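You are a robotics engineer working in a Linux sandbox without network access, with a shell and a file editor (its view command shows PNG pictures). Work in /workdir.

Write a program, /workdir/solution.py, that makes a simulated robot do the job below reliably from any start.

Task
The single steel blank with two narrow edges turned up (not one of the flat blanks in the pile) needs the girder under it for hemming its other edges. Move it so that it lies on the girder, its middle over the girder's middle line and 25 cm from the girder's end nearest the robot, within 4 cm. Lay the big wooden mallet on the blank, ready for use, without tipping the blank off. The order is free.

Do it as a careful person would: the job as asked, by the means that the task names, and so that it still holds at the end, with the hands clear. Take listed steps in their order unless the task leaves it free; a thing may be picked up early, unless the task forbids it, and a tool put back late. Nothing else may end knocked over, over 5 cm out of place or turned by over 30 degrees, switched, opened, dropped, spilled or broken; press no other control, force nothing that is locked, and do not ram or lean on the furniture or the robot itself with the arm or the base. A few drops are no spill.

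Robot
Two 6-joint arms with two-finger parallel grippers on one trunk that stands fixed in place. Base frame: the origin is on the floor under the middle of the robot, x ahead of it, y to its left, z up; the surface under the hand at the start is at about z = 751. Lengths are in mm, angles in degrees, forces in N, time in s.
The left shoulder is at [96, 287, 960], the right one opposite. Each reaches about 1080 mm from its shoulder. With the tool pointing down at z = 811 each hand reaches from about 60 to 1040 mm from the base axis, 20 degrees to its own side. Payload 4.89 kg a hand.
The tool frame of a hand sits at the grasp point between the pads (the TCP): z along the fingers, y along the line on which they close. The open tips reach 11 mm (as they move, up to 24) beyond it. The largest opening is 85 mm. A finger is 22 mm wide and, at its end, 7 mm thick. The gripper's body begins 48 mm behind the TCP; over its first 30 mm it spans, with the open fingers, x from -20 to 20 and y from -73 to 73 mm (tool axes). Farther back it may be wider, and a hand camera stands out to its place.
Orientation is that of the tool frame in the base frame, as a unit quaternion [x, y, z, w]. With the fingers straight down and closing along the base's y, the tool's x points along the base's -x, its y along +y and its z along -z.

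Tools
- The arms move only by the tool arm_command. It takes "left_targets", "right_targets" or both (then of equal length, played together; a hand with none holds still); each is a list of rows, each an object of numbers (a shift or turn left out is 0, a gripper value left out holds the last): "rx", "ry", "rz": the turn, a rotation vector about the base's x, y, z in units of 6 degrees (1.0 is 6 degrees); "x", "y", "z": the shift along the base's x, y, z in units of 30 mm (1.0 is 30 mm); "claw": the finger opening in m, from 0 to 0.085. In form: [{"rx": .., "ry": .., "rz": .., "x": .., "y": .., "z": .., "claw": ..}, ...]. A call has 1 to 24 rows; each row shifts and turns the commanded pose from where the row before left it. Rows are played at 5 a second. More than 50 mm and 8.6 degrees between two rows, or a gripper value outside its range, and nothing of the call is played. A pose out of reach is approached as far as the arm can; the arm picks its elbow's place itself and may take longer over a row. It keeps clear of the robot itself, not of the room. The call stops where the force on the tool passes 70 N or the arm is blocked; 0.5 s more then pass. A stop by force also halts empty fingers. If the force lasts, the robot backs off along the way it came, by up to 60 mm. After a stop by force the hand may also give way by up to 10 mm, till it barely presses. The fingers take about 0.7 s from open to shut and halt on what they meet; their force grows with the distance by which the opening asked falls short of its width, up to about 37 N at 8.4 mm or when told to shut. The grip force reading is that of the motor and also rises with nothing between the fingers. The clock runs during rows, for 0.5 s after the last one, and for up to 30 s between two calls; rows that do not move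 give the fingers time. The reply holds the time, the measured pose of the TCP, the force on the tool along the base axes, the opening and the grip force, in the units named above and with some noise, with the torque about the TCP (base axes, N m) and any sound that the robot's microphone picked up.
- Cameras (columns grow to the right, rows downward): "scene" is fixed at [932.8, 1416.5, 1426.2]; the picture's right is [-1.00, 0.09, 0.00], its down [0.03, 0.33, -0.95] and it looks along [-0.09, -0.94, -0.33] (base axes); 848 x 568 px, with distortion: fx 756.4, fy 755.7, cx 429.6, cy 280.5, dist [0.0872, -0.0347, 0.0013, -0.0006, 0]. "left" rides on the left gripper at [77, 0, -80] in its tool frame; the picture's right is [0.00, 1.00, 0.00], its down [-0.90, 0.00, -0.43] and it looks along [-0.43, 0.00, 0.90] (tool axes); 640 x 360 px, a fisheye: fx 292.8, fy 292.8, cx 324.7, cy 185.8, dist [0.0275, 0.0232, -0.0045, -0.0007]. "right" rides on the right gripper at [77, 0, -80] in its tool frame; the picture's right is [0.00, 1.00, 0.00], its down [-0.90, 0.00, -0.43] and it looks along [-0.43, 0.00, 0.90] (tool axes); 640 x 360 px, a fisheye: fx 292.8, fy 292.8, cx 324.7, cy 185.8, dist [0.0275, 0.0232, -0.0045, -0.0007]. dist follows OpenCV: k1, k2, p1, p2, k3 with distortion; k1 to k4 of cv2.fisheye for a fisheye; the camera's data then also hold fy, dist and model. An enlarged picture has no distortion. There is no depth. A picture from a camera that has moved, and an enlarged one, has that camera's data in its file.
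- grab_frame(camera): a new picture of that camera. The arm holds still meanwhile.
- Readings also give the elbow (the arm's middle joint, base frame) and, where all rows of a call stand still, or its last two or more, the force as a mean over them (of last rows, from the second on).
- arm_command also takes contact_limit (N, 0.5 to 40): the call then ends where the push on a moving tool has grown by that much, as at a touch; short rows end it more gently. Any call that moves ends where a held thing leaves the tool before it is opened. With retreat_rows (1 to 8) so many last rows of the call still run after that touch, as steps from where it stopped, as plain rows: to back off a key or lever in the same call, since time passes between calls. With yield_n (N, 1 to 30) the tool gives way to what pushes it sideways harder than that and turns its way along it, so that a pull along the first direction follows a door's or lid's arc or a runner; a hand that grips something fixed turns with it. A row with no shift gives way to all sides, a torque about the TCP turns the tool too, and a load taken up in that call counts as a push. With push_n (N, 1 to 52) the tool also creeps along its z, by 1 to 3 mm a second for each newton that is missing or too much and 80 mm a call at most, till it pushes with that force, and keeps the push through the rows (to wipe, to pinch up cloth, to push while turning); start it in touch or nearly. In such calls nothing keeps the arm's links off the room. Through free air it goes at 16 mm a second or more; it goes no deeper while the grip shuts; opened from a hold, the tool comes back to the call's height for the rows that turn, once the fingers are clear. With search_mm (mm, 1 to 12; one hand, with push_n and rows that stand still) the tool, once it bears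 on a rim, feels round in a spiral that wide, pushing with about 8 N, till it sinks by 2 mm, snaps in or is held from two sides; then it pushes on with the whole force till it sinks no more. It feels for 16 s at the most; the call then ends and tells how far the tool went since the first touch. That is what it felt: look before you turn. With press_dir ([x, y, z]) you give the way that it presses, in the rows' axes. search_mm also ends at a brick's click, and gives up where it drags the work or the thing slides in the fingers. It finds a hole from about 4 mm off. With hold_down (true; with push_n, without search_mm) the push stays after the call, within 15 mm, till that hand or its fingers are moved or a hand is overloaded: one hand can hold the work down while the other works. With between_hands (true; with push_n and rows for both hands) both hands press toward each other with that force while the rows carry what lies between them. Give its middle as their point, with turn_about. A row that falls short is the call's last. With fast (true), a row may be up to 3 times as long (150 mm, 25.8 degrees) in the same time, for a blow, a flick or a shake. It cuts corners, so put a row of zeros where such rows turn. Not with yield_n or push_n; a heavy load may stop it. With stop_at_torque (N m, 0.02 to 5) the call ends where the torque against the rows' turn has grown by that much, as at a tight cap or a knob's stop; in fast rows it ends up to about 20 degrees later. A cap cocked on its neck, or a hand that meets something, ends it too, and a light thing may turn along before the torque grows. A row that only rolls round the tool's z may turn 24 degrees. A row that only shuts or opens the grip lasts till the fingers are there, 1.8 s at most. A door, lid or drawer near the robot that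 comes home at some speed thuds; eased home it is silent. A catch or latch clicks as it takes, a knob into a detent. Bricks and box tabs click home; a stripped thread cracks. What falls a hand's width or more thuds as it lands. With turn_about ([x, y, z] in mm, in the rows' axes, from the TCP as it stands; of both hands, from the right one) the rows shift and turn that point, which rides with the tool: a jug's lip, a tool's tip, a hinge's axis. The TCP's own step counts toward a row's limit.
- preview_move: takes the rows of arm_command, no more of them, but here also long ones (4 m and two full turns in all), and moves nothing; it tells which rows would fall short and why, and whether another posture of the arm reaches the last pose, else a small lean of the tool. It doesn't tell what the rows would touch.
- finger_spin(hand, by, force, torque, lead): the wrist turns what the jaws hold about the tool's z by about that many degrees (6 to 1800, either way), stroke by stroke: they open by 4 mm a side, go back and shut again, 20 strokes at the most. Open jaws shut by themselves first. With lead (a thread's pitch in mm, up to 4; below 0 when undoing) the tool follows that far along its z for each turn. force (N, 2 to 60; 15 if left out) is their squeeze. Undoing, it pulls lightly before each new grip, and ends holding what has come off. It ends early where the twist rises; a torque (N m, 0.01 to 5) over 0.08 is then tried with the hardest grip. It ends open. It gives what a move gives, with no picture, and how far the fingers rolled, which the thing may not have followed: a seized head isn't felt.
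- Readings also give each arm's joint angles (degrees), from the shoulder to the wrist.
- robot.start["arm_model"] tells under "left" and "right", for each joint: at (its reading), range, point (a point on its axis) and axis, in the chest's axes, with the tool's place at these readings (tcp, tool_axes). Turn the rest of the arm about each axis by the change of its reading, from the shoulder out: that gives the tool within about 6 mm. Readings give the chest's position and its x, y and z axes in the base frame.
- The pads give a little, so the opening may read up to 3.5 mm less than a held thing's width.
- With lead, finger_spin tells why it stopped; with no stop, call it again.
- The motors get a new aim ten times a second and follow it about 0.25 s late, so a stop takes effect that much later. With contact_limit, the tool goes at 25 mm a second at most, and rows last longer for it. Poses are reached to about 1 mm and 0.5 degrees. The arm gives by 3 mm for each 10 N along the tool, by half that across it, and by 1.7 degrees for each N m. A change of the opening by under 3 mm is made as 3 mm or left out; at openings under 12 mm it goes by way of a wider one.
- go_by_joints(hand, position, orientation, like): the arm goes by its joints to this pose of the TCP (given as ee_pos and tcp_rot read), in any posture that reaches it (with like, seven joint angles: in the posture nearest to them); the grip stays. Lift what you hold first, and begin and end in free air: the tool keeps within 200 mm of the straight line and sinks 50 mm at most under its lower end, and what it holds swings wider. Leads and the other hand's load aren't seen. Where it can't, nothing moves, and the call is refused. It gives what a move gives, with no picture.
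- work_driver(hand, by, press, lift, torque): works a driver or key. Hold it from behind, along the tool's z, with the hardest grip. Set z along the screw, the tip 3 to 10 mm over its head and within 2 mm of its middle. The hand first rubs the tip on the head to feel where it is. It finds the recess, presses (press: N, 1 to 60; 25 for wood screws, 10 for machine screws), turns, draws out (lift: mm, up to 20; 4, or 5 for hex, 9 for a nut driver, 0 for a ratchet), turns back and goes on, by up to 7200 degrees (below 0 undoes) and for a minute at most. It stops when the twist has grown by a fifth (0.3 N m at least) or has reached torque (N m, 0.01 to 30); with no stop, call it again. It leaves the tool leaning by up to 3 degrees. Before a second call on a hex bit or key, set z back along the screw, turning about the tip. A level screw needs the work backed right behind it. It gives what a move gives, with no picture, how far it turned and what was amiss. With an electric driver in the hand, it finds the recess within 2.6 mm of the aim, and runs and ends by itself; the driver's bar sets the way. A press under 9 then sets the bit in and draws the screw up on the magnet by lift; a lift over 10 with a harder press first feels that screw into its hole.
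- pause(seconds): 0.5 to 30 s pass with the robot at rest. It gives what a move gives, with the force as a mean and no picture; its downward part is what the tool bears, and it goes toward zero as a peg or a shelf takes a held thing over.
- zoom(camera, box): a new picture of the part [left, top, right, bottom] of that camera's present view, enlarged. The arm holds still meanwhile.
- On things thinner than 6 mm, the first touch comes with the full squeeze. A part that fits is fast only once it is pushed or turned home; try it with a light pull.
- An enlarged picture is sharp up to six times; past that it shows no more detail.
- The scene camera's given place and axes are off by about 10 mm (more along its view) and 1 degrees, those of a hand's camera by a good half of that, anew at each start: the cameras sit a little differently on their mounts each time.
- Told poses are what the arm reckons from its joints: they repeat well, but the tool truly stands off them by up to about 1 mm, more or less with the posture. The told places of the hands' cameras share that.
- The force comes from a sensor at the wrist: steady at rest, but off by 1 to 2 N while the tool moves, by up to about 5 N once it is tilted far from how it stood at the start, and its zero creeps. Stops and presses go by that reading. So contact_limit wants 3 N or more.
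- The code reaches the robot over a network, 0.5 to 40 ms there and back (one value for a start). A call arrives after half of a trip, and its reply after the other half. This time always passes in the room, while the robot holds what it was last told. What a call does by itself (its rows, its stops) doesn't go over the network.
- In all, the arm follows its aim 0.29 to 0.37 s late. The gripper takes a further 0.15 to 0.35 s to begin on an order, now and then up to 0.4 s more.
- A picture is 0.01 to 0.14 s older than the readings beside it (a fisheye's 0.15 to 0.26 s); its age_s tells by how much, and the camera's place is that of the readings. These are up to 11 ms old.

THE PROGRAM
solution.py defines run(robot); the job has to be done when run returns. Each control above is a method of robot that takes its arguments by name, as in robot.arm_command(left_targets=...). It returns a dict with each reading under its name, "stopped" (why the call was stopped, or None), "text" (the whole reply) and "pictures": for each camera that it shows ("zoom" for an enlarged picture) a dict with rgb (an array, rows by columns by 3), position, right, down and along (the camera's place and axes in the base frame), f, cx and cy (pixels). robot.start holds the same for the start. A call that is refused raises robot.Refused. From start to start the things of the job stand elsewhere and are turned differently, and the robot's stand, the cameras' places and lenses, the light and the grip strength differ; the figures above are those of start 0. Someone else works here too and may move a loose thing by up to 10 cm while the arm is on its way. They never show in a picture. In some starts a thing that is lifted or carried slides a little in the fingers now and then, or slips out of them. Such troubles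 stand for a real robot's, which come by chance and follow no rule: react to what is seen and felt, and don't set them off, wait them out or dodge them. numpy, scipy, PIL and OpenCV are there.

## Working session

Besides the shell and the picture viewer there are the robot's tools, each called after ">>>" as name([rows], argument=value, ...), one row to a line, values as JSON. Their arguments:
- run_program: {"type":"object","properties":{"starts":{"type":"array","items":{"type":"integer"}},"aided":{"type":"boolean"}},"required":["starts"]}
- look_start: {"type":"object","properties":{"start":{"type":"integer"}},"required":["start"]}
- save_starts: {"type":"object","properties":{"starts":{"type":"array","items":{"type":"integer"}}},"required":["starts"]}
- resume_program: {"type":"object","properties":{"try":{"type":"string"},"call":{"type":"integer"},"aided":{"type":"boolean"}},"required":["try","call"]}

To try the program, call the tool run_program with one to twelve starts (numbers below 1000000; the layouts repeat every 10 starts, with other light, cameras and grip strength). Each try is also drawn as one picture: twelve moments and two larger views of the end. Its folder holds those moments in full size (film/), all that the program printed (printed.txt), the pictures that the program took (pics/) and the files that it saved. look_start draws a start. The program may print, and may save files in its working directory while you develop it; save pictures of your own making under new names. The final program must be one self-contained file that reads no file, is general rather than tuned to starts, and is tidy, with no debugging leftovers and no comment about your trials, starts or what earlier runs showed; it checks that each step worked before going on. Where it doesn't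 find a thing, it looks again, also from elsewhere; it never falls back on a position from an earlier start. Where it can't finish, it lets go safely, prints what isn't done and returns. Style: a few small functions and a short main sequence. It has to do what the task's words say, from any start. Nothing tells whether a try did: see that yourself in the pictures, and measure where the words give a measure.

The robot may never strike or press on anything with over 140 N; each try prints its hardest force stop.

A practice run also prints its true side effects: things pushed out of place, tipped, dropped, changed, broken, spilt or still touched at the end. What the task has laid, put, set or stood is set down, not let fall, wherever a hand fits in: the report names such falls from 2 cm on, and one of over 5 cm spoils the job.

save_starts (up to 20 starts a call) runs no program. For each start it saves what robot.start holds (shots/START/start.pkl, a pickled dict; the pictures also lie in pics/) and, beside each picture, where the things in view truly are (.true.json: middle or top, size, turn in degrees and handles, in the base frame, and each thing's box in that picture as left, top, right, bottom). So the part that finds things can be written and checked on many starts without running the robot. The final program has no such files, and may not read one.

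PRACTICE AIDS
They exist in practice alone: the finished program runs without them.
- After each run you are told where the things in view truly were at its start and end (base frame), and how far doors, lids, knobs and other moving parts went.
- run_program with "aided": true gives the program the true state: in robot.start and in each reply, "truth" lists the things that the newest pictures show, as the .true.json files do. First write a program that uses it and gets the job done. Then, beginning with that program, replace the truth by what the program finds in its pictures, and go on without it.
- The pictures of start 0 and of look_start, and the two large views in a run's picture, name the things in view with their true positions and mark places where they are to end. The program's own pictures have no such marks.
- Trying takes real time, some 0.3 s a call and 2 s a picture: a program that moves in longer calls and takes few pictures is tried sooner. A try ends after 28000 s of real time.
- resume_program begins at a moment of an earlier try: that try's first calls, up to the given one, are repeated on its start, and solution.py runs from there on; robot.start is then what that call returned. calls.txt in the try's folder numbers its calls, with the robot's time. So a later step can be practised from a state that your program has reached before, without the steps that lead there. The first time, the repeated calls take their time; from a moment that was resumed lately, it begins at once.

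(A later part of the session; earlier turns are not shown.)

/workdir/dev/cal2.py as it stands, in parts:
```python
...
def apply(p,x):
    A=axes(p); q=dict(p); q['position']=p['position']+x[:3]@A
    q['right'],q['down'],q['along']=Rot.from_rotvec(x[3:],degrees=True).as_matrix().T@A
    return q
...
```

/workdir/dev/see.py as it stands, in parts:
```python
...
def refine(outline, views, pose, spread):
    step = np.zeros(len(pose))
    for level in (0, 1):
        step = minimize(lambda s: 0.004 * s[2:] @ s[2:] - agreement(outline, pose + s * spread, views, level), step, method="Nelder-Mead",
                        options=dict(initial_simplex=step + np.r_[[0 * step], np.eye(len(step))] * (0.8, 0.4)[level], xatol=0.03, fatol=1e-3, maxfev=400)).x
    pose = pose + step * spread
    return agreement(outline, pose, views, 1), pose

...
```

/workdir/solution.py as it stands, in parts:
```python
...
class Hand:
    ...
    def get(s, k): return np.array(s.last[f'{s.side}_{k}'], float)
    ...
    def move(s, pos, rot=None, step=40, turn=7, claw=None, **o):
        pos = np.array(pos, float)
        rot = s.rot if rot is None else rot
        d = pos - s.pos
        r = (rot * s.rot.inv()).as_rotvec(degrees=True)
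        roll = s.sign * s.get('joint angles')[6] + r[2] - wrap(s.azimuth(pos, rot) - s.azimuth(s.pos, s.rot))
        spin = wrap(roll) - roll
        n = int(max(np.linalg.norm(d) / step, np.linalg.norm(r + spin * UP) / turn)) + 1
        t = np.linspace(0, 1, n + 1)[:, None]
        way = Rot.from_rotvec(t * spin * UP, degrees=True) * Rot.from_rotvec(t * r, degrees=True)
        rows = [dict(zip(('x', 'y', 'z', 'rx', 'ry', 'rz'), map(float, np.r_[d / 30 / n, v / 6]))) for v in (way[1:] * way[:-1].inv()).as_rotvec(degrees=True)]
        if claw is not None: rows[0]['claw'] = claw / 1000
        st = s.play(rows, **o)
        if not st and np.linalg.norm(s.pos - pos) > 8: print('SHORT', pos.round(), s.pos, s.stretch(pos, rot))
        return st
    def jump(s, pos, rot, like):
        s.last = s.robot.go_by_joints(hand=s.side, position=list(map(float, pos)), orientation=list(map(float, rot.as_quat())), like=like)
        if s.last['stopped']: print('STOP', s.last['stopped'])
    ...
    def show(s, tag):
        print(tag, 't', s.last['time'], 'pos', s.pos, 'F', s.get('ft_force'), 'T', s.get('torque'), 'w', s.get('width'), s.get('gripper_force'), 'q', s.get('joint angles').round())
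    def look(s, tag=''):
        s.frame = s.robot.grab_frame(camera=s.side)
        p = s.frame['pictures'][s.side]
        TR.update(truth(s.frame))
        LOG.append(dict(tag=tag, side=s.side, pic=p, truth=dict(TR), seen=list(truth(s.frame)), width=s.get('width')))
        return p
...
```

```bash
cd /workdir; cat > dev/main.py <<'E'
"""Draw the half-hemmed blank onto the girder and lay the wooden mallet on it.

Things are found by fitting their outlines to pairs of hand camera pictures.
A pose is an array: x, y, z, yaw, then the figures of the thing's shape.
Lengths are in mm, angles in degrees, forces in N.
"""
from collections import namedtuple

import cv2
import numpy as np
from scipy.optimize import minimize
from scipy.spatial.transform import Rotation as Rot

UP = np.array([0.0, 0.0, 1.0])
ARM_LENGTH = 800
CAMERA_IN_TOOL = (77, 0, -80)
WORK_AREA = np.array([540.0, 100.0, 930.0, 0.0])  # where the search for the girder begins
GIRDER_HEIGHT = 177
HEAD_RADIUS = 41.5
GOOD_FIT = 0.42

# Places in the girder's frame: along it from its near end, and to its left.
GOAL = (250, 0)
BLANK_AIM, BLANK_AIM_YAW = (250, -8), -7  # a little askew, so that it is clear of the timber block
TURNING_PLACE = (40, -540)
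HANDOVER_PLACE = (-130, -80)


class Setback(Exception):
    """A step did not work."""


# ---------------------------------------------------------------- geometry

def turn(yaw, pitch=0.0, roll=0.0):
    return Rot.from_euler("ZYX", [yaw, pitch, roll], degrees=True)


def downward(yaw, lean=0.0):
    """Tool orientation with the fingers down, their tips leaning toward yaw."""
    return turn(yaw, 180 - lean)


def level(yaw, rise=0.0):
    """Tool orientation with the fingers level, one above the other, and the camera on the left."""
    return turn(yaw, 90 - rise) * turn(90)


def wrap(angle):
    return (angle + 180) % 360 - 180


def unit(vector):
    return vector / np.linalg.norm(vector)


def bearing(vector):
    return np.degrees(np.arctan2(vector[1], vector[0]))


def gap(a, b):
    return np.hypot(a[0] - b[0], a[1] - b[1])


def at(pose, along=0.0, left=0.0, up=0.0):
    """A point of the pose's frame, in the base frame."""
    return pose[:3] + turn(pose[3]).apply([along, left, up])


def within(pose, point):
    """A point of the base frame, in the pose's frame."""
    return turn(-pose[3]).apply(point[:3] - pose[:3])


def drawn_back(pos, rot, distance):
    return pos - distance * rot.apply(UP), rot


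def has_moved(before, after):
    return gap(before, after) > 18 or abs(wrap(before[3] - after[3])) > 5


# ---------------------------------------------------------------- the hands

class Hand:
    def __init__(self, robot, side):
        self.robot, self.side, self.reply = robot, side, robot.start
        self.sign = 1 if side == "left" else -1
        self.base = np.add(robot.start["chest position"], robot.start["arm_model"][side]["point"][0])
        self.rest = self.base + (400, 110 * self.sign, 260), downward(0)

    def read(self, name):
        return np.array(self.reply[f"{self.side}_{name}"], float)

    @property
    def pos(self):
        return self.read("ee_pos")

    @property
    def rot(self):
        return Rot.from_quat(self.read("tcp_rot"))

    def posture(self, pos, rot):
        """Bearing of the arm's plane, and distance from shoulder to wrist, at a tool pose."""
        wrist = pos - rot.apply([0, 0, 242]) - self.base
        plane = bearing(wrist) + self.sign * np.degrees(np.arcsin(min(1, 133 / np.hypot(*wrist[:2]))))
        normal = turn(plane).apply([0, 1, 0])
        wrist -= 100 * unit(np.cross(rot.apply(UP), normal))
        return plane, np.linalg.norm(np.cross(wrist, normal))

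    def reaches(self, *poses):
        return all(self.posture(*pose)[1] < ARM_LENGTH for pose in poses)

    def play(self, rows, **options):
        """Play rows and let the arm settle; tell why it stopped early, if it did."""
        rows = rows + [{}, {}]
        for i in range(0, len(rows), 24):
            self.reply = self.robot.arm_command(**{f"{self.side}_targets": rows[i:i + 24]}, **options)
            if self.reply["stopped"]:
                return self.reply["stopped"]
        return None

    def rows_to(self, pos, rot, step):
        """Rows of a straight move, turning the way round that the last joint allows."""
        shift, swing = pos - self.pos, (rot * self.rot.inv()).as_rotvec(degrees=True)
        arm_turn = wrap(self.posture(pos, rot)[0] - self.posture(self.pos, self.rot)[0])
        last_joint = self.sign * self.read("joint angles")[6] + swing[2] - arm_turn
        spin = (wrap(last_joint) - last_joint) * UP
        count = int(max(np.linalg.norm(shift) / step, (np.linalg.norm(swing + spin)) / 6.5)) + 1
        part = np.linspace(0, 1, count + 1)[:, None]
        way = Rot.from_rotvec(part * spin, degrees=True) * Rot.from_rotvec(part * swing, degrees=True)
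        return [dict(zip(("x", "y", "z", "rx", "ry", "rz"), np.r_[shift / count / 30, twist / 6].tolist()))
                for twist in (way[1:] * way[:-1].inv()).as_rotvec(degrees=True)]

    def move(self, pos, rot, step=40):
        stopped = self.play(self.rows_to(pos, rot, step))
        if stopped or np.linalg.norm(self.pos - pos) > 25:
            raise Setback(stopped or f"the {self.side} hand fell short of its aim")

    def feel(self, pos, rot, force, step=5):
        """Move slowly; tell whether something was met on the way."""
        return bool(self.play(self.rows_to(pos, rot, step), contact_limit=float(force)))

    def refold(self, pos, rot, like):
        """Go to a pose in the posture nearest to the given joint angles."""
        self.reply = self.robot.go_by_joints(hand=self.side, position=pos.tolist(),
                                             orientation=rot.as_quat().tolist(), like=like)
        if self.reply["stopped"]:
            raise Setback(self.reply["stopped"])

    def grip(self, opening):
        self.play([{"claw": opening / 1000}])

    def park(self):
        if np.linalg.norm(self.pos - self.rest[0]) > 20:
            self.move(*self.rest)

    def picture(self):
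        return with_edges(self.robot.grab_frame(camera=self.side)["pictures"][self.side])

    def survey(self, target, height, swing):
        """Two pictures of a place, taken side by side and as steeply as the arm's reach allows."""
        yaw = bearing(target - self.base) + swing
        for lean in range(12, 70, 3):
            rot = downward(yaw, lean - 20)
            eye = target + turn(yaw).apply([-height * np.tan(np.radians(lean)), 0, height])
            poses = [(eye + rot.apply(np.subtract((0, side, 0), CAMERA_IN_TOOL)), rot) for side in (-110, 110)]
            if self.reaches(*poses):
                break
        pictures = []
        for pose in sorted(poses, key=lambda pose: gap(pose[0], self.pos)):
            self.move(*pose)
            pictures.append(self.picture())
        return pictures


# ---------------------------------------------------------------- outlines

def strokes(lines, spacing=8):
    """Polylines cut into short strokes: an array of (start, end) points."""
    pieces = []
    for line in lines:
        line = np.array([(*point, 0)[:3] for point in line], float)
        for a, b in zip(line, line[1:]):
            cuts = np.linspace(a, b, int(np.linalg.norm(b - a) / spacing) + 2)
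            pieces += zip(cuts, cuts[1:])
    return np.array(pieces)


def girder_strokes():
    """The top face from its near end on. Crosswise ticks count against edges that run on past the end."""
    sides = [[(0, 66.5), (230, 66.5)], [(0, -66.5), (450, -66.5)]]
    ticks = [[(x, y - 1), (x, y + 1)] for x in range(-70, -5, 8) for y in (-66.5, 66.5)]
    return strokes(sides + ticks + 3 * [[(0, -66.5), (0, 66.5)]])


def blank_strokes():
    """The notched rim, and the hole and slot of the lock end."""
    corner = np.array([(226, 0), (226, 114), (202, 138.5), (169, 138.5), (169, 168), (152, 185), (0, 185)])
    hole = [(11 * np.cos(t) - 143, 11 * np.sin(t)) for t in np.linspace(0, 2 * np.pi, 17)]
    slot = [(-189, -25), (-179, -25), (-179, 9), (-189, 9), (-189, -25)]
    return strokes([corner * (i, j) for i in (1, -1) for j in (1, -1)] + [hole, slot])


def flat_outline(model):
    """Outline of a flat thing. Its shape: size in percent off the usual, then any tilts."""
    return lambda shape, eye: (1 + shape[0] / 100) * model @ turn(0, *shape[1:]).as_matrix().T


def rod_lines(a, b, radius_a, radius_b, eye):
    """The two sides and the two ends of a round rod, as seen from the eye."""
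    axis = unit(b - a)
    side = unit(np.cross(axis, eye - a))
    front = np.cross(side, axis)
    arc = np.linspace(0.3, np.pi - 0.3, 12)[:, None]
    sides = [np.linspace(a + s * radius_a * side + 6 * axis, b + s * radius_b * side - 6 * axis, 20) for s in (1, -1)]
    return sides + [end + 0.9 * radius * (np.cos(arc) * side - np.sin(arc) * front * np.sign((eye - end) @ out))
                    for end, radius, out in ((a, radius_a, -axis), (b, radius_b, axis))]


def handle_end(shape):
    return np.array([-314 * (1 + shape[0] / 100), 0, 15 - HEAD_RADIUS - shape[1]])


def mallet_outline(shape, eye):
    """Outline about the head's middle. Its shape: size in percent and head radius in mm off the usual."""
    size, radius, butt = 1 + shape[0] / 100, HEAD_RADIUS + shape[1], handle_end(shape)
    face = np.array([0, 74 * size, 0])
    head = rod_lines(-face, face, radius, radius, eye)
    handle = rod_lines(0.2 * butt, butt, 13 * size, 16 * size, eye)
    return np.concatenate([np.stack([line[:-1], line[1:]], 1) for line in head + handle[:2] + [handle[3][::3]]])


# spread: how far x, y, z, yaw and each figure of the shape may be off; sweep: the range of yaw that is searched
Thing = namedtuple("Thing", "name outline spread sweep")
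GIRDER = Thing("girder", flat_outline(girder_strokes()), (6, 6, 12, 1.5, 2), 25)
BLANK = Thing("blank", flat_outline(blank_strokes()), (6, 6, 12, 1.5, 2, 1.5, 1.5), 50)
MALLET = Thing("mallet", mallet_outline, (6, 6, 12, 2, 4, 2), 180)


# ---------------------------------------------------------------- seeing

def project(pic, points):
    axes = np.array([pic["right"], pic["down"], pic["along"]])
    x, y, z = np.moveaxis((points - pic["position"]) @ axes.T, -1, 0)
    off_axis = np.hypot(x, y) + 1e-9
    angle = np.arctan2(off_axis, z)
    gain = angle * np.polyval([*pic["dist"][::-1], 1], np.minimum(angle, 1.5) ** 2) / off_axis
    return np.stack([pic["cx"] + pic["f"] * gain * x, pic["cy"] + pic["fy"] * gain * y], -1)


def sample(image, pixels):
    return cv2.remap(image, np.float32(pixels), None, cv2.INTER_LINEAR)


def blur(image, sigma):
    return cv2.GaussianBlur(image, (0, 0), sigma)


def edge_field(rgb, clear):
    """For each pixel, cosine and sine of twice the direction of its edge, times a strength of up to 1."""
    light_and_colour = np.float32([[1 / 3, 1 / 3, 1 / 3], [1.5, 0, -1.5], [1, -2, 1]])
    dy, dx = np.gradient(blur(np.log(np.float32(rgb) + 15) @ light_and_colour.T, 1), axis=(0, 1))
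    power = (dx * dx + dy * dy).sum(2)
    weight = cv2.erode(clear, np.ones((7, 7))) / (power + 0.7 * blur(power, 5) + np.median(power[clear > 0.5]) + 1e-9)
    return np.dstack([(dy * dy - dx * dx).sum(2), -2 * (dx * dy).sum(2)]) * weight[..., None]


def directions(ends):
    """The directions of strokes, in the form that edge_field gives."""
    dx, dy = (ends[:, 1] - ends[:, 0]).T
    return np.c_[dx * dx - dy * dy, 2 * dx * dy] / (dx * dx + dy * dy + 1e-9)[:, None]


def with_edges(pic):
    """The picture with its clear part (no lens rim, no open fingers) and its coarse and fine edges."""
    row, col = np.indices(pic["rgb"].shape[:2])
    side = abs(col - pic["cx"])
    fingers = (side > 80) & (row > 222 + 0.6 * np.maximum(side - 150, 0))
    clear = np.float32((np.hypot(side, row - pic["cy"]) < 315) & ~fingers)
    fine = np.dstack([edge_field(pic["rgb"], clear), clear])
    return dict(pic, clear=clear, coarse=blur(fine, 2.5), fine=fine)


def outline_seen(thing, pose, eye):
    frame = turn(pose[3]).as_matrix()
    return thing.outline(pose[4:], (eye - pose[:3]) @ frame) @ frame.T + pose[:3]


def fit_of(thing, pose, pictures, edges="fine"):
    """How well the visible part of the outline lies on edges, from 0 to 1."""
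    total = seen = 0
    for pic in pictures:
        ends = project(pic, outline_seen(thing, pose, pic["position"]))
        found = sample(pic[edges], ends.mean(1)[None])[0]
        total += (found[:, :2] * directions(ends)).sum(1).mean()
        seen += found[:, 2].mean()
    return total / max(seen, 0.6 * len(pictures))


def stencil_scores(field, ends):
    """The match of strokes (in cells, about their origin) at every cell of an edge field."""
    half = int(abs(ends).max()) + 2
    stencil = np.zeros((2 * half + 1, 2 * half + 1, 2), np.float32)
    col, row = np.rint(ends.mean(1) + half).astype(int).T
    np.add.at(stencil, (row, col), directions(ends))
    return sum(cv2.filter2D(field[..., k], -1, stencil[..., k], borderType=cv2.BORDER_CONSTANT) for k in (0, 1))


def rough_poses(thing, pictures, guess, radius, cell=3):
    """The likeliest poses within a radius of the guess, from a top view at its height."""
    steps = np.arange(-radius - 350, radius + 350, cell)
    x, y = np.meshgrid(steps, steps)
    plane = guess[:3] + np.dstack([x, y, 0 * x])
    field = 0
    for pic in pictures:
        pixels = project(pic, plane)
        field += blur(edge_field(sample(pic["rgb"], pixels), sample(pic["clear"], pixels)), 1.5)
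    eye = np.mean([pic["position"] for pic in pictures], axis=0)
    best, best_yaw = np.full(x.shape, -np.inf), np.zeros(x.shape)
    for yaw in guess[3] + np.arange(-thing.sweep, thing.sweep + 1, 2.5):
        ends = outline_seen(thing, np.r_[guess[:3], yaw, guess[4:]], eye) - guess[:3]
        scores = stencil_scores(field, ends[..., :2] / cell)
        best_yaw[scores > best] = yaw
        best = np.maximum(best, scores)
    best[np.hypot(x, y) > radius] = -np.inf
    for _ in range(5):
        peak = np.unravel_index(best.argmax(), best.shape)
        yield np.r_[plane[peak], best_yaw[peak], guess[4:]]
        best[np.hypot(x - x[peak], y - y[peak]) < 15] = -np.inf


def refined(thing, pictures, pose):
    change = np.zeros(len(pose))
    for edges, size in (("coarse", 0.8), ("fine", 0.4)):
        simplex = change + size * np.eye(len(pose) + 1, len(pose))
        change = minimize(lambda c: 0.003 * c[2:] @ c[2:] - fit_of(thing, pose + c * thing.spread, pictures, edges),
                          change, method="Nelder-Mead",
                          options=dict(initial_simplex=simplex, xatol=0.03, fatol=1e-3, maxfev=400)).x
    return pose + change * thing.spread


def locate(thing, pictures, guess, radius):
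    """The thing's pose near the guess, or None if the pictures don't show it there."""
    guess = np.pad(guess, (0, len(thing.spread) - len(guess)))
    poses = [refined(thing, pictures, pose) for pose in rough_poses(thing, pictures, guess, radius)]
    best = max(poses, key=lambda pose: fit_of(thing, pose, pictures))
    return best if fit_of(thing, best, pictures) > GOOD_FIT else None


def find(thing, hand, guess, radius):
    """Look for a thing on the girder's level, if need be from several sides."""
    for height, swing in ((420, 0), (380, -18), (460, 18)):
        pose = locate(thing, hand.survey(guess[:3], height, swing), guess, radius)
        if pose is not None:
            return pose
    raise Setback(f"the {thing.name} was not found")


def find_girder(hand):
    """The middle of the near end of the girder's top, once two looks agree on it."""
    girder = find(GIRDER, hand, WORK_AREA, 300)
    for _ in range(3):
        before, girder = girder, find(GIRDER, hand, np.r_[at(girder, 100), girder[3]], 250)
        if not has_moved(before, girder):
            return girder
    raise Setback("the looks at the girder don't agree")


# ---------------------------------------------------------------- the blank

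def pinch_pose(girder, blank):
    """Where to take the blank's near end by its faces, with the lower finger beside the girder."""
    for spot in ((-196, 102), (-196, 120), (-142, 158)):
        if within(girder, at(blank, *spot))[1] > 100:
            pos = blank[:3] + turn(blank[3], *blank[5:]).apply([*spot, 5])
            return pos, level(blank[3] - 10)
    raise Setback("no free edge of the blank is in reach")


def pinch_blank(left, right, girder, blank):
    """Close in on the blank, watching that it stays where it was, and take it."""
    for _ in range(3):
        left.move(*drawn_back(*pinch_pose(girder, blank), 160))
        for distance in (65, 0):
            left.move(*drawn_back(*pinch_pose(girder, blank), distance), step=15)
            before, blank = blank, find(BLANK, right, blank[:4], 200)
            if has_moved(before, blank):
                left.move(*drawn_back(left.pos, left.rot, 160 - distance))
                break
        else:
            left.grip(0)
            return blank
    raise Setback("the blank does not stay in one place")


def draw_blank(left, right, girder, blank):
    """Draw the held blank to its place, barely raised, and make up for any sliding in the fingers."""
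    aim = np.r_[at(girder, *BLANK_AIM), girder[3] + BLANK_AIM_YAW]
    for _ in range(4):
        yaw = bearing(left.rot.apply(UP))
        new_yaw = max(yaw + aim[3] - blank[3], girder[3] - 40)
        pos = at(np.r_[aim[:3], blank[3] + new_yaw - yaw], *within(blank, left.pos)[:2])
        height = max(blank[2], girder[2]) + 20
        left.move(np.r_[left.pos[:2], height], level(yaw, 2), step=6)
        left.move(np.r_[pos[:2], height], level(new_yaw, 2), step=14)
        left.feel(pos + 2 * UP, level(new_yaw), 15, step=3)
        blank = find(BLANK, right, aim, 330)
        if gap(at(blank, -170, 120), left.pos) > 80:
            raise Setback("the blank did not follow the hand")
        if gap(blank, aim) < 7 and abs(blank[3] - aim[3]) < 3:
            return


def shift_blank(left, right, girder, blank):
    pos, rot = drawn_back(*pinch_pose(girder, blank), 160)
    left.refold(pos + 200 * UP, rot, like=[-23, 10, 0, 110, 30, -60, 90])
    try:
        draw_blank(left, right, girder, pinch_blank(left, right, girder, blank))
    finally:
        left.grip(85)
        left.move(*drawn_back(left.pos, left.rot, 85), step=15)
        left.move(left.pos + 220 * UP, left.rot)
        left.refold(*left.rest, like=[-15, 0, 0, 90, 90, 90, -15])


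# ---------------------------------------------------------------- the mallet

def hands_for(left, right, girder, place):
    """The hand that works at a place, and the other one."""
    return (right, left) if within(girder, place)[1] < -200 else (left, right)


def find_mallet(left, right, girder, first):
    """Look at the given places first, then all round the girder; on the bench and on the blank."""
    places = [at(girder, *spot) for spot in ((130, -500), (-130, -100), (250, 0), (-80, -450), (380, -480), (50, 280))]
    for swing in (0, 25):
        for place in first + places:
            hand, other = hands_for(left, right, girder, place)
            other.park()
            levels = [girder[2] + HEAD_RADIUS - drop for drop in (GIRDER_HEIGHT, 0)]
            if gap(place, at(girder, *GOAL)) < 260:
                levels.reverse()
            pictures = hand.survey(np.r_[place[:2], levels[0]], girder[2] + 440 - levels[0], swing)
            for height in levels:
                mallet = locate(MALLET, pictures, np.r_[place[:2], height, 0], 300)
                if mallet is not None:
                    return mallet
    raise Setback("the mallet was not found")


def handle_pose(mallet, lean, clearance):
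    """The tool astride the handle, that far from the head."""
    return at(mallet, -HEAD_RADIUS - mallet[5] - clearance, 0, -9), downward(mallet[3], lean)


def can_handle(hand, mallet, lean, room):
    pos, rot = handle_pose(mallet, lean, 20)
    return hand.reaches((pos, rot), (pos + 60 * UP, rot), drawn_back(pos, rot, room))


def take_mallet(hand, mallet, lean):
    """Grip the handle hard by the head, so that the head can't sag, and lift it. Gives its weight."""
    for distance in (220, 120):
        hand.move(*drawn_back(*handle_pose(mallet, lean, 32), distance))
        close_up = MALLET._replace(spread=(5, 5, 2, 2, 1, 1), sweep=10)
        before, mallet = mallet, locate(close_up, [hand.picture()], mallet, 60)
        if mallet is None or gap(before, mallet) > 30:
            raise Setback("the mallet is no longer where it was")
    empty = hand.read("ft_force")[2]
    pos, rot = handle_pose(mallet, lean, 32)
    if hand.feel(pos + 10 * UP, rot, 8):
        raise Setback("the fingers met something above the handle")
    hand.grip(42)
    lift = 6 if hand.feel(pos, rot, 6, step=3) else 0
    hand.move(np.r_[handle_pose(mallet, lean, 8)[0][:2], hand.pos[2] + lift], rot, step=4)
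    hand.grip(0)
    if not holds_handle(hand):
        raise Setback("the fingers missed the handle")
    hand.move(hand.pos + 55 * UP, rot, step=10)
    return empty - hand.read("ft_force")[2]


def holds_handle(hand):
    return 15 < hand.read("width") < 38


def route(girder, mallet, lean, laid):
    """Tool poses: low over the bench to the girder's end, then, if it is to be laid, along the girder."""
    yaw, low, high = girder[3], mallet[2] + 46 - girder[2], 92
    along, left, up = within(girder, mallet)
    poses = []
    if left < -200:
        if along > -60 or abs(wrap(mallet[3] - yaw - 90)) > 45:
            poses += [(at(girder, *TURNING_PLACE, low), downward(heading, lean)) for heading in (mallet[3], yaw + 90)]
            poses += [(at(girder, HANDOVER_PLACE[0], -400, low), downward(yaw + 90, lean))]
        poses += [(at(girder, *HANDOVER_PLACE, low), downward(yaw + 90, lean))]
    if laid is not None:
        pos, rot = poses[-1] if poses else handle_pose(mallet, lean, 8)
        poses += [(np.r_[pos[:2], girder[2] + high], rot)]
        if up < 0:
            poses += [(at(girder, 110, 0, high), downward(yaw, lean))]
        poses += [(np.r_[handle_pose(laid, lean, 16)[0][:2], girder[2] + high], downward(yaw, lean))]
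    return poses


def shift_mallet(left, right, girder, blank, mallet):
    """Lay the mallet on the blank, or else where the other hand can take it. Gives where it was let go."""
    hand, other = hands_for(left, right, girder, mallet)
    other.park()
    along = within(girder, blank)[0] - handle_end(mallet[4:])[0] / 2 - 27
    laid = np.r_[at(girder, along, 0, HEAD_RADIUS), girder[3], mallet[4:]]
    lean = next((lean for lean in (20, 10, 0, -10) if can_handle(hand, mallet, lean, 220)), None)
    if lean is None:
        raise Setback("the mallet is out of reach")
    poses = route(girder, mallet, lean, laid if hand is left or can_handle(hand, laid, lean, 160) else None)
    weight = 10
    try:
        weight = take_mallet(hand, mallet, lean)
        for pose in poses:
            hand.move(*pose, step=25)
    finally:
        if holds_handle(hand):
            hand.feel(np.r_[hand.pos[:2], girder[2] - GIRDER_HEIGHT + 15], hand.rot, np.clip(weight + 10, 12, 40), step=3)
        hand.grip(85)
        hand.move(*drawn_back(hand.pos, hand.rot, np.clip(girder[2] + 180 - hand.pos[2], 0, 220)), step=25)
    return hand.pos


def lies_on(blank, mallet):
    ends = [within(blank, point) for point in (at(mallet, 20), at(mallet, *handle_end(mallet[4:])))]
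    return all(abs(along) < 226 and abs(left) < 90 and -20 < up < 70 for along, left, up in ends)


# ---------------------------------------------------------------- the job

def run(robot):
    left, right = Hand(robot, "left"), Hand(robot, "right")
    girder, hint, set_down = None, [], False
    undone = "the blank is not in its place and the mallet is not on it"
    for _ in range(12):
        try:
            left.park()
            if girder is None:
                girder = find_girder(right)
            blank = find(BLANK, right, np.r_[at(girder, 350, 70), girder[3]], 330)
            if gap(blank, at(girder, *GOAL)) > 25:
                shift_blank(left, right, girder, blank)
                continue
            undone = "the mallet is not laid on the blank"
            mallet = find_mallet(left, right, girder, hint)
            if set_down and lies_on(blank, mallet):
                undone = None
                break
            set_down = False
            hint = [shift_mallet(left, right, girder, blank, mallet)]
            set_down = True
        except (Setback, robot.Refused) as setback:
            print("Setback:", setback)
    left.park()
    right.park()
    print(f"Not done: {undone}." if undone else "Done.")
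E
cat > dev/probe.py <<'E'


# ---- development probe
import pickle as _pk, contextlib as _cl
np.set_printoptions(precision=1, suppress=True, linewidth=200)
_TR, _LOG, _T = {}, [], [0]
def _hd(d): return np.array([np.cos(np.radians(d)), np.sin(np.radians(d)), 0])
def _true(name):
    t = _TR.get({'girder': 'steel girder', 'blank': 'half-hemmed blank', 'mallet': 'wooden mallet'}[name])
    if not t: return None
    c = np.array(t['centre'])
    if name == 'girder':
        p = c - 800 * _hd(t['yaw'] + 90); p[2] = t['foot_top_z'][1]; return np.r_[p, t['yaw'] + 90, t['tilt']]
    if name == 'blank': return np.r_[c, t['yaw'] + 90, t['tilt']]
    k = t['size'][0] / 2 - 12 - t['size'][2] / 2
    return np.r_[c + _hd(t['yaw']) * k + UP * k * np.sin(np.radians(t['tilt'])), t['yaw'], t['tilt']]
_locate = locate
def locate(thing, pictures, guess, radius):
    p = _locate(thing, pictures, guess, radius); t = _true(thing.name)
    _LOG.append(dict(name=thing.name, spread=thing.spread, sweep=thing.sweep, pics=[{k: v for k, v in q.items() if k not in ('clear', 'coarse', 'fine')} for q in pictures], guess=guess, radius=radius, pose=p, true=t))
    s = f'SEE {len(_LOG)-1} t{_T[0]} {thing.name}{len(pictures)} '
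    if p is None: print(s, 'NONE', t)
    else: print(s, f'{fit_of(thing, p, pictures):.2f}', p, '' if t is None else f'err {np.r_[p[:3]-t[:3], wrap(p[3]-t[3])]} tilt {t[4]}')
    return p
_play = Hand.play
def _p(s, rows, **o):
    r = _play(s, rows, **o); _T[0] = s.reply['time']
    extra = [l for l in s.reply['text'].split('\n') if not l.startswith(('left', 'right', 'chest', 'time'))]
    print(' ', s.side[0], _T[0], s.pos, 'F', s.read('ft_force'), 'T', s.read('torque') * 10, 'w', s.read('width'), s.read('gripper_force'), 'q', s.read('joint angles').round().astype(int), o or '', ('TXT', extra) if extra else '')
    return r
Hand.play = _p
class _R:
    def __init__(s, r): s._r = r
    def __getattr__(s, k): return getattr(s._r, k)
    def grab_frame(s, **k):
        f = s._r.grab_frame(**k); _TR.update({x['name']: x for x in f.get('truth') or []}); return f
_run = run
def run(robot):
    _TR.update({x['name']: x for x in robot.start.get('truth') or []})
    try:
        with open('log.txt', 'w') as f, _cl.redirect_stdout(f):
            _run(_R(robot))
    finally:
        _pk.dump(_LOG, open('log.pkl', 'wb'))
        print(''.join(l for l in open('log.txt') if not l.startswith(('SEE', ' '))))
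E
cat dev/main.py dev/probe.py > solution.py
```

```text
(no output)
```

>>> run_program(starts=[13,9,22], aided=true)

```text
start 13: the program ran to its end; ended at 167 s after 114 calls; force stops 0; side effects: none; picture: runs/007_start13/film.png
truly, at the start (base frame, mm): half-hemmed blank middle [1062.0, 406.0, 916.0], turned -88.0 degrees; steel girder middle [1381.0, 233.0, 829.0], turned -91.0 degrees; wooden mallet middle [616.0, -394.0, 771.0], turned 44.0 degrees
truly, at the end (base frame, mm): half-hemmed blank middle [805.0, 269.0, 918.0], turned -82.0 degrees; steel girder middle [1381.0, 233.0, 829.0], turned -91.0 degrees; wooden mallet middle [616.0, -394.0, 771.0], turned 44.0 degrees; lock end hem of the half-hemmed blank middle [587.0, 237.0, 918.0], turned to -0.0 degrees (shut 0.0, open 90.0); left side hem of the half-hemmed blank middle [779.0, 448.0, 922.0], turned to 138.0 degrees (shut 0.0, open 90.0); lock end flange of the half-hemmed blank middle [616.0, 242.0, 918.0], turned to -0.2 degrees (shut 0.0, open 90.0)
truly, parts that move: lock end hem of the half-hemmed blank turns from 0 (shut) to 90 (open) degrees: 0 at the start, 0 to 0 on the way, -0 at the end; lock end flange of the half-hemmed blank turns from 0 (shut) to 90 (open) degrees: 0 at the start, -0.2 to 0 on the way, -0.2 at the end; left side flange of the half-hemmed blank turns from 0 (shut) to 90 (open) degrees: -0 at the start, -0 to -0 on the way, -0 at the end; left side hem of the half-hemmed blank turns from 0 (shut) to 90 (open) degrees: 138 at the start, 138 to 138 on the way, 138 at the end; lock end flange of the first blank turns from 0 (shut) to 90 (open) degrees: 0 at the start, 0 to 0 on the way, 0 at the end; lock end hem of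 the sixth blank turns from 0 (shut) to 90 (open) degrees: 0 at the start, 0 to 0 on the way, 0 at the end; right side flange of the half-hemmed blank turns from 0 (shut) to 90 (open) degrees: -0 at the start, -0 to -0 on the way, -0 at the end; right side hem of the half-hemmed blank turns from 0 (shut) to 90 (open) degrees: 62 at the start, 62 to 62 on the way, 62 at the end
Setback: it found no way there; nothing moved
Setback: it found no way there; nothing moved
Setback: it found no way there; nothing moved
Setback: it found no way there; nothing moved
Setback: it found no way there; nothing moved
Setback: it found no way there; nothing moved
Setback: it found no way there; nothing moved
Setback: it found no way there; nothing moved
Setback: it found no way there; nothing moved
Setback: it found no way there; nothing moved
Setback: it found no way there; nothing moved
Not done: the blank is not in its place and the mallet is not on it.

start 9: the program ran to its end; ended at 162 s after 76 calls; force stops 0; side effects: none; picture: runs/007_start9/film.png
truly, at the start (base frame, mm): half-hemmed blank middle [988.0, 210.0, 942.0], turned -90.0 degrees; steel girder middle [1307.0, -35.0, 839.0], turned -92.0 degrees; wooden mallet middle [629.0, -546.0, 783.0], turned 44.0 degrees
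truly, at the end (base frame, mm): half-hemmed blank middle [766.0, -16.0, 928.0], turned -99.0 degrees; steel girder middle [1307.0, -35.0, 839.0], turned -92.0 degrees; wooden mallet middle [762.0, -15.0, 961.0], turned -3.0 degrees
truly, parts that move: lock end hem of the half-hemmed blank turns from 0 (shut) to 90 (open) degrees: -0 at the start, -0 to -0 on the way, -0 at the end; lock end flange of the half-hemmed blank turns from 0 (shut) to 90 (open) degrees: -0 at the start, -0.2 to -0 on the way, -0.2 at the end; left side flange of the half-hemmed blank turns from 0 (shut) to 90 (open) degrees: -0 at the start, -0 to -0 on the way, -0 at the end; left side hem of the half-hemmed blank turns from 0 (shut) to 90 (open) degrees: 138 at the start, 138 to 138 on the way, 138 at the end; lock end hem of the sixth blank turns from 0 (shut) to 90 (open) degrees: 0 at the start, 0 to 0 on the way, 0 at the end; lock end hem of the first blank turns from 0 (shut) to 90 (open) degrees: 0 at the start, 0 to 0 on the way, 0 at the end; lock end flange of the first blank turns from 0 (shut) to 90 (open) degrees: 0 at the start, 0 to 0 on the way, 0 at the end; lock end hem of the fifth blank turns from 0 (shut) to 90 (open) degrees: 0 at the start, 0 to 0 on the way, 0 at the end
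Done.

start 22: the program ran to its end; ended at 234 s after 102 calls; force stops 0; side effects: none; picture: runs/007_start22/film.png
truly, at the start (base frame, mm): half-hemmed blank middle [1042.0, 397.0, 932.0], turned -81.0 degrees; steel girder middle [1381.0, 268.0, 839.0], turned -84.0 degrees; wooden mallet middle [922.0, -281.0, 783.0], turned -156.0 degrees; lock end hem of the half-hemmed blank middle [824.0, 361.0, 932.0], turned to -0.0 degrees (shut 0.0, open 90.0)
truly, at the end (base frame, mm): half-hemmed blank middle [836.0, 202.0, 928.0], turned -91.0 degrees; steel girder middle [1381.0, 268.0, 839.0], turned -84.0 degrees; wooden mallet middle [827.0, 205.0, 961.0], turned 6.0 degrees
truly, parts that move: lock end hem of the half-hemmed blank turns from 0 (shut) to 90 (open) degrees: -0 at the start, -0 to -0 on the way, 0 at the end; lock end flange of the half-hemmed blank turns from 0 (shut) to 90 (open) degrees: -0 at the start, -0.2 to -0 on the way, -0.2 at the end; left side hem of the half-hemmed blank turns from 0 (shut) to 90 (open) degrees: 138 at the start, 138 to 138 on the way, 138 at the end; left side flange of the half-hemmed blank turns from 0 (shut) to 90 (open) degrees: -0 at the start, -0 to -0 on the way, -0 at the end; lock end hem of the first blank turns from 0 (shut) to 90 (open) degrees: 0 at the start, 0 to 0 on the way, 0 at the end; lock end flange of the first blank turns from 0 (shut) to 90 (open) degrees: 0 at the start, 0 to 0 on the way, 0 at the end; lock end hem of the sixth blank turns from 0 (shut) to 90 (open) degrees: 0 at the start, 0 to 0 on the way, 0 at the end; right side flange of the half-hemmed blank turns from 0 (shut) to 90 (open) degrees: 0 at the start, 0 to 0 on the way,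 -0 at the end
Done.
```

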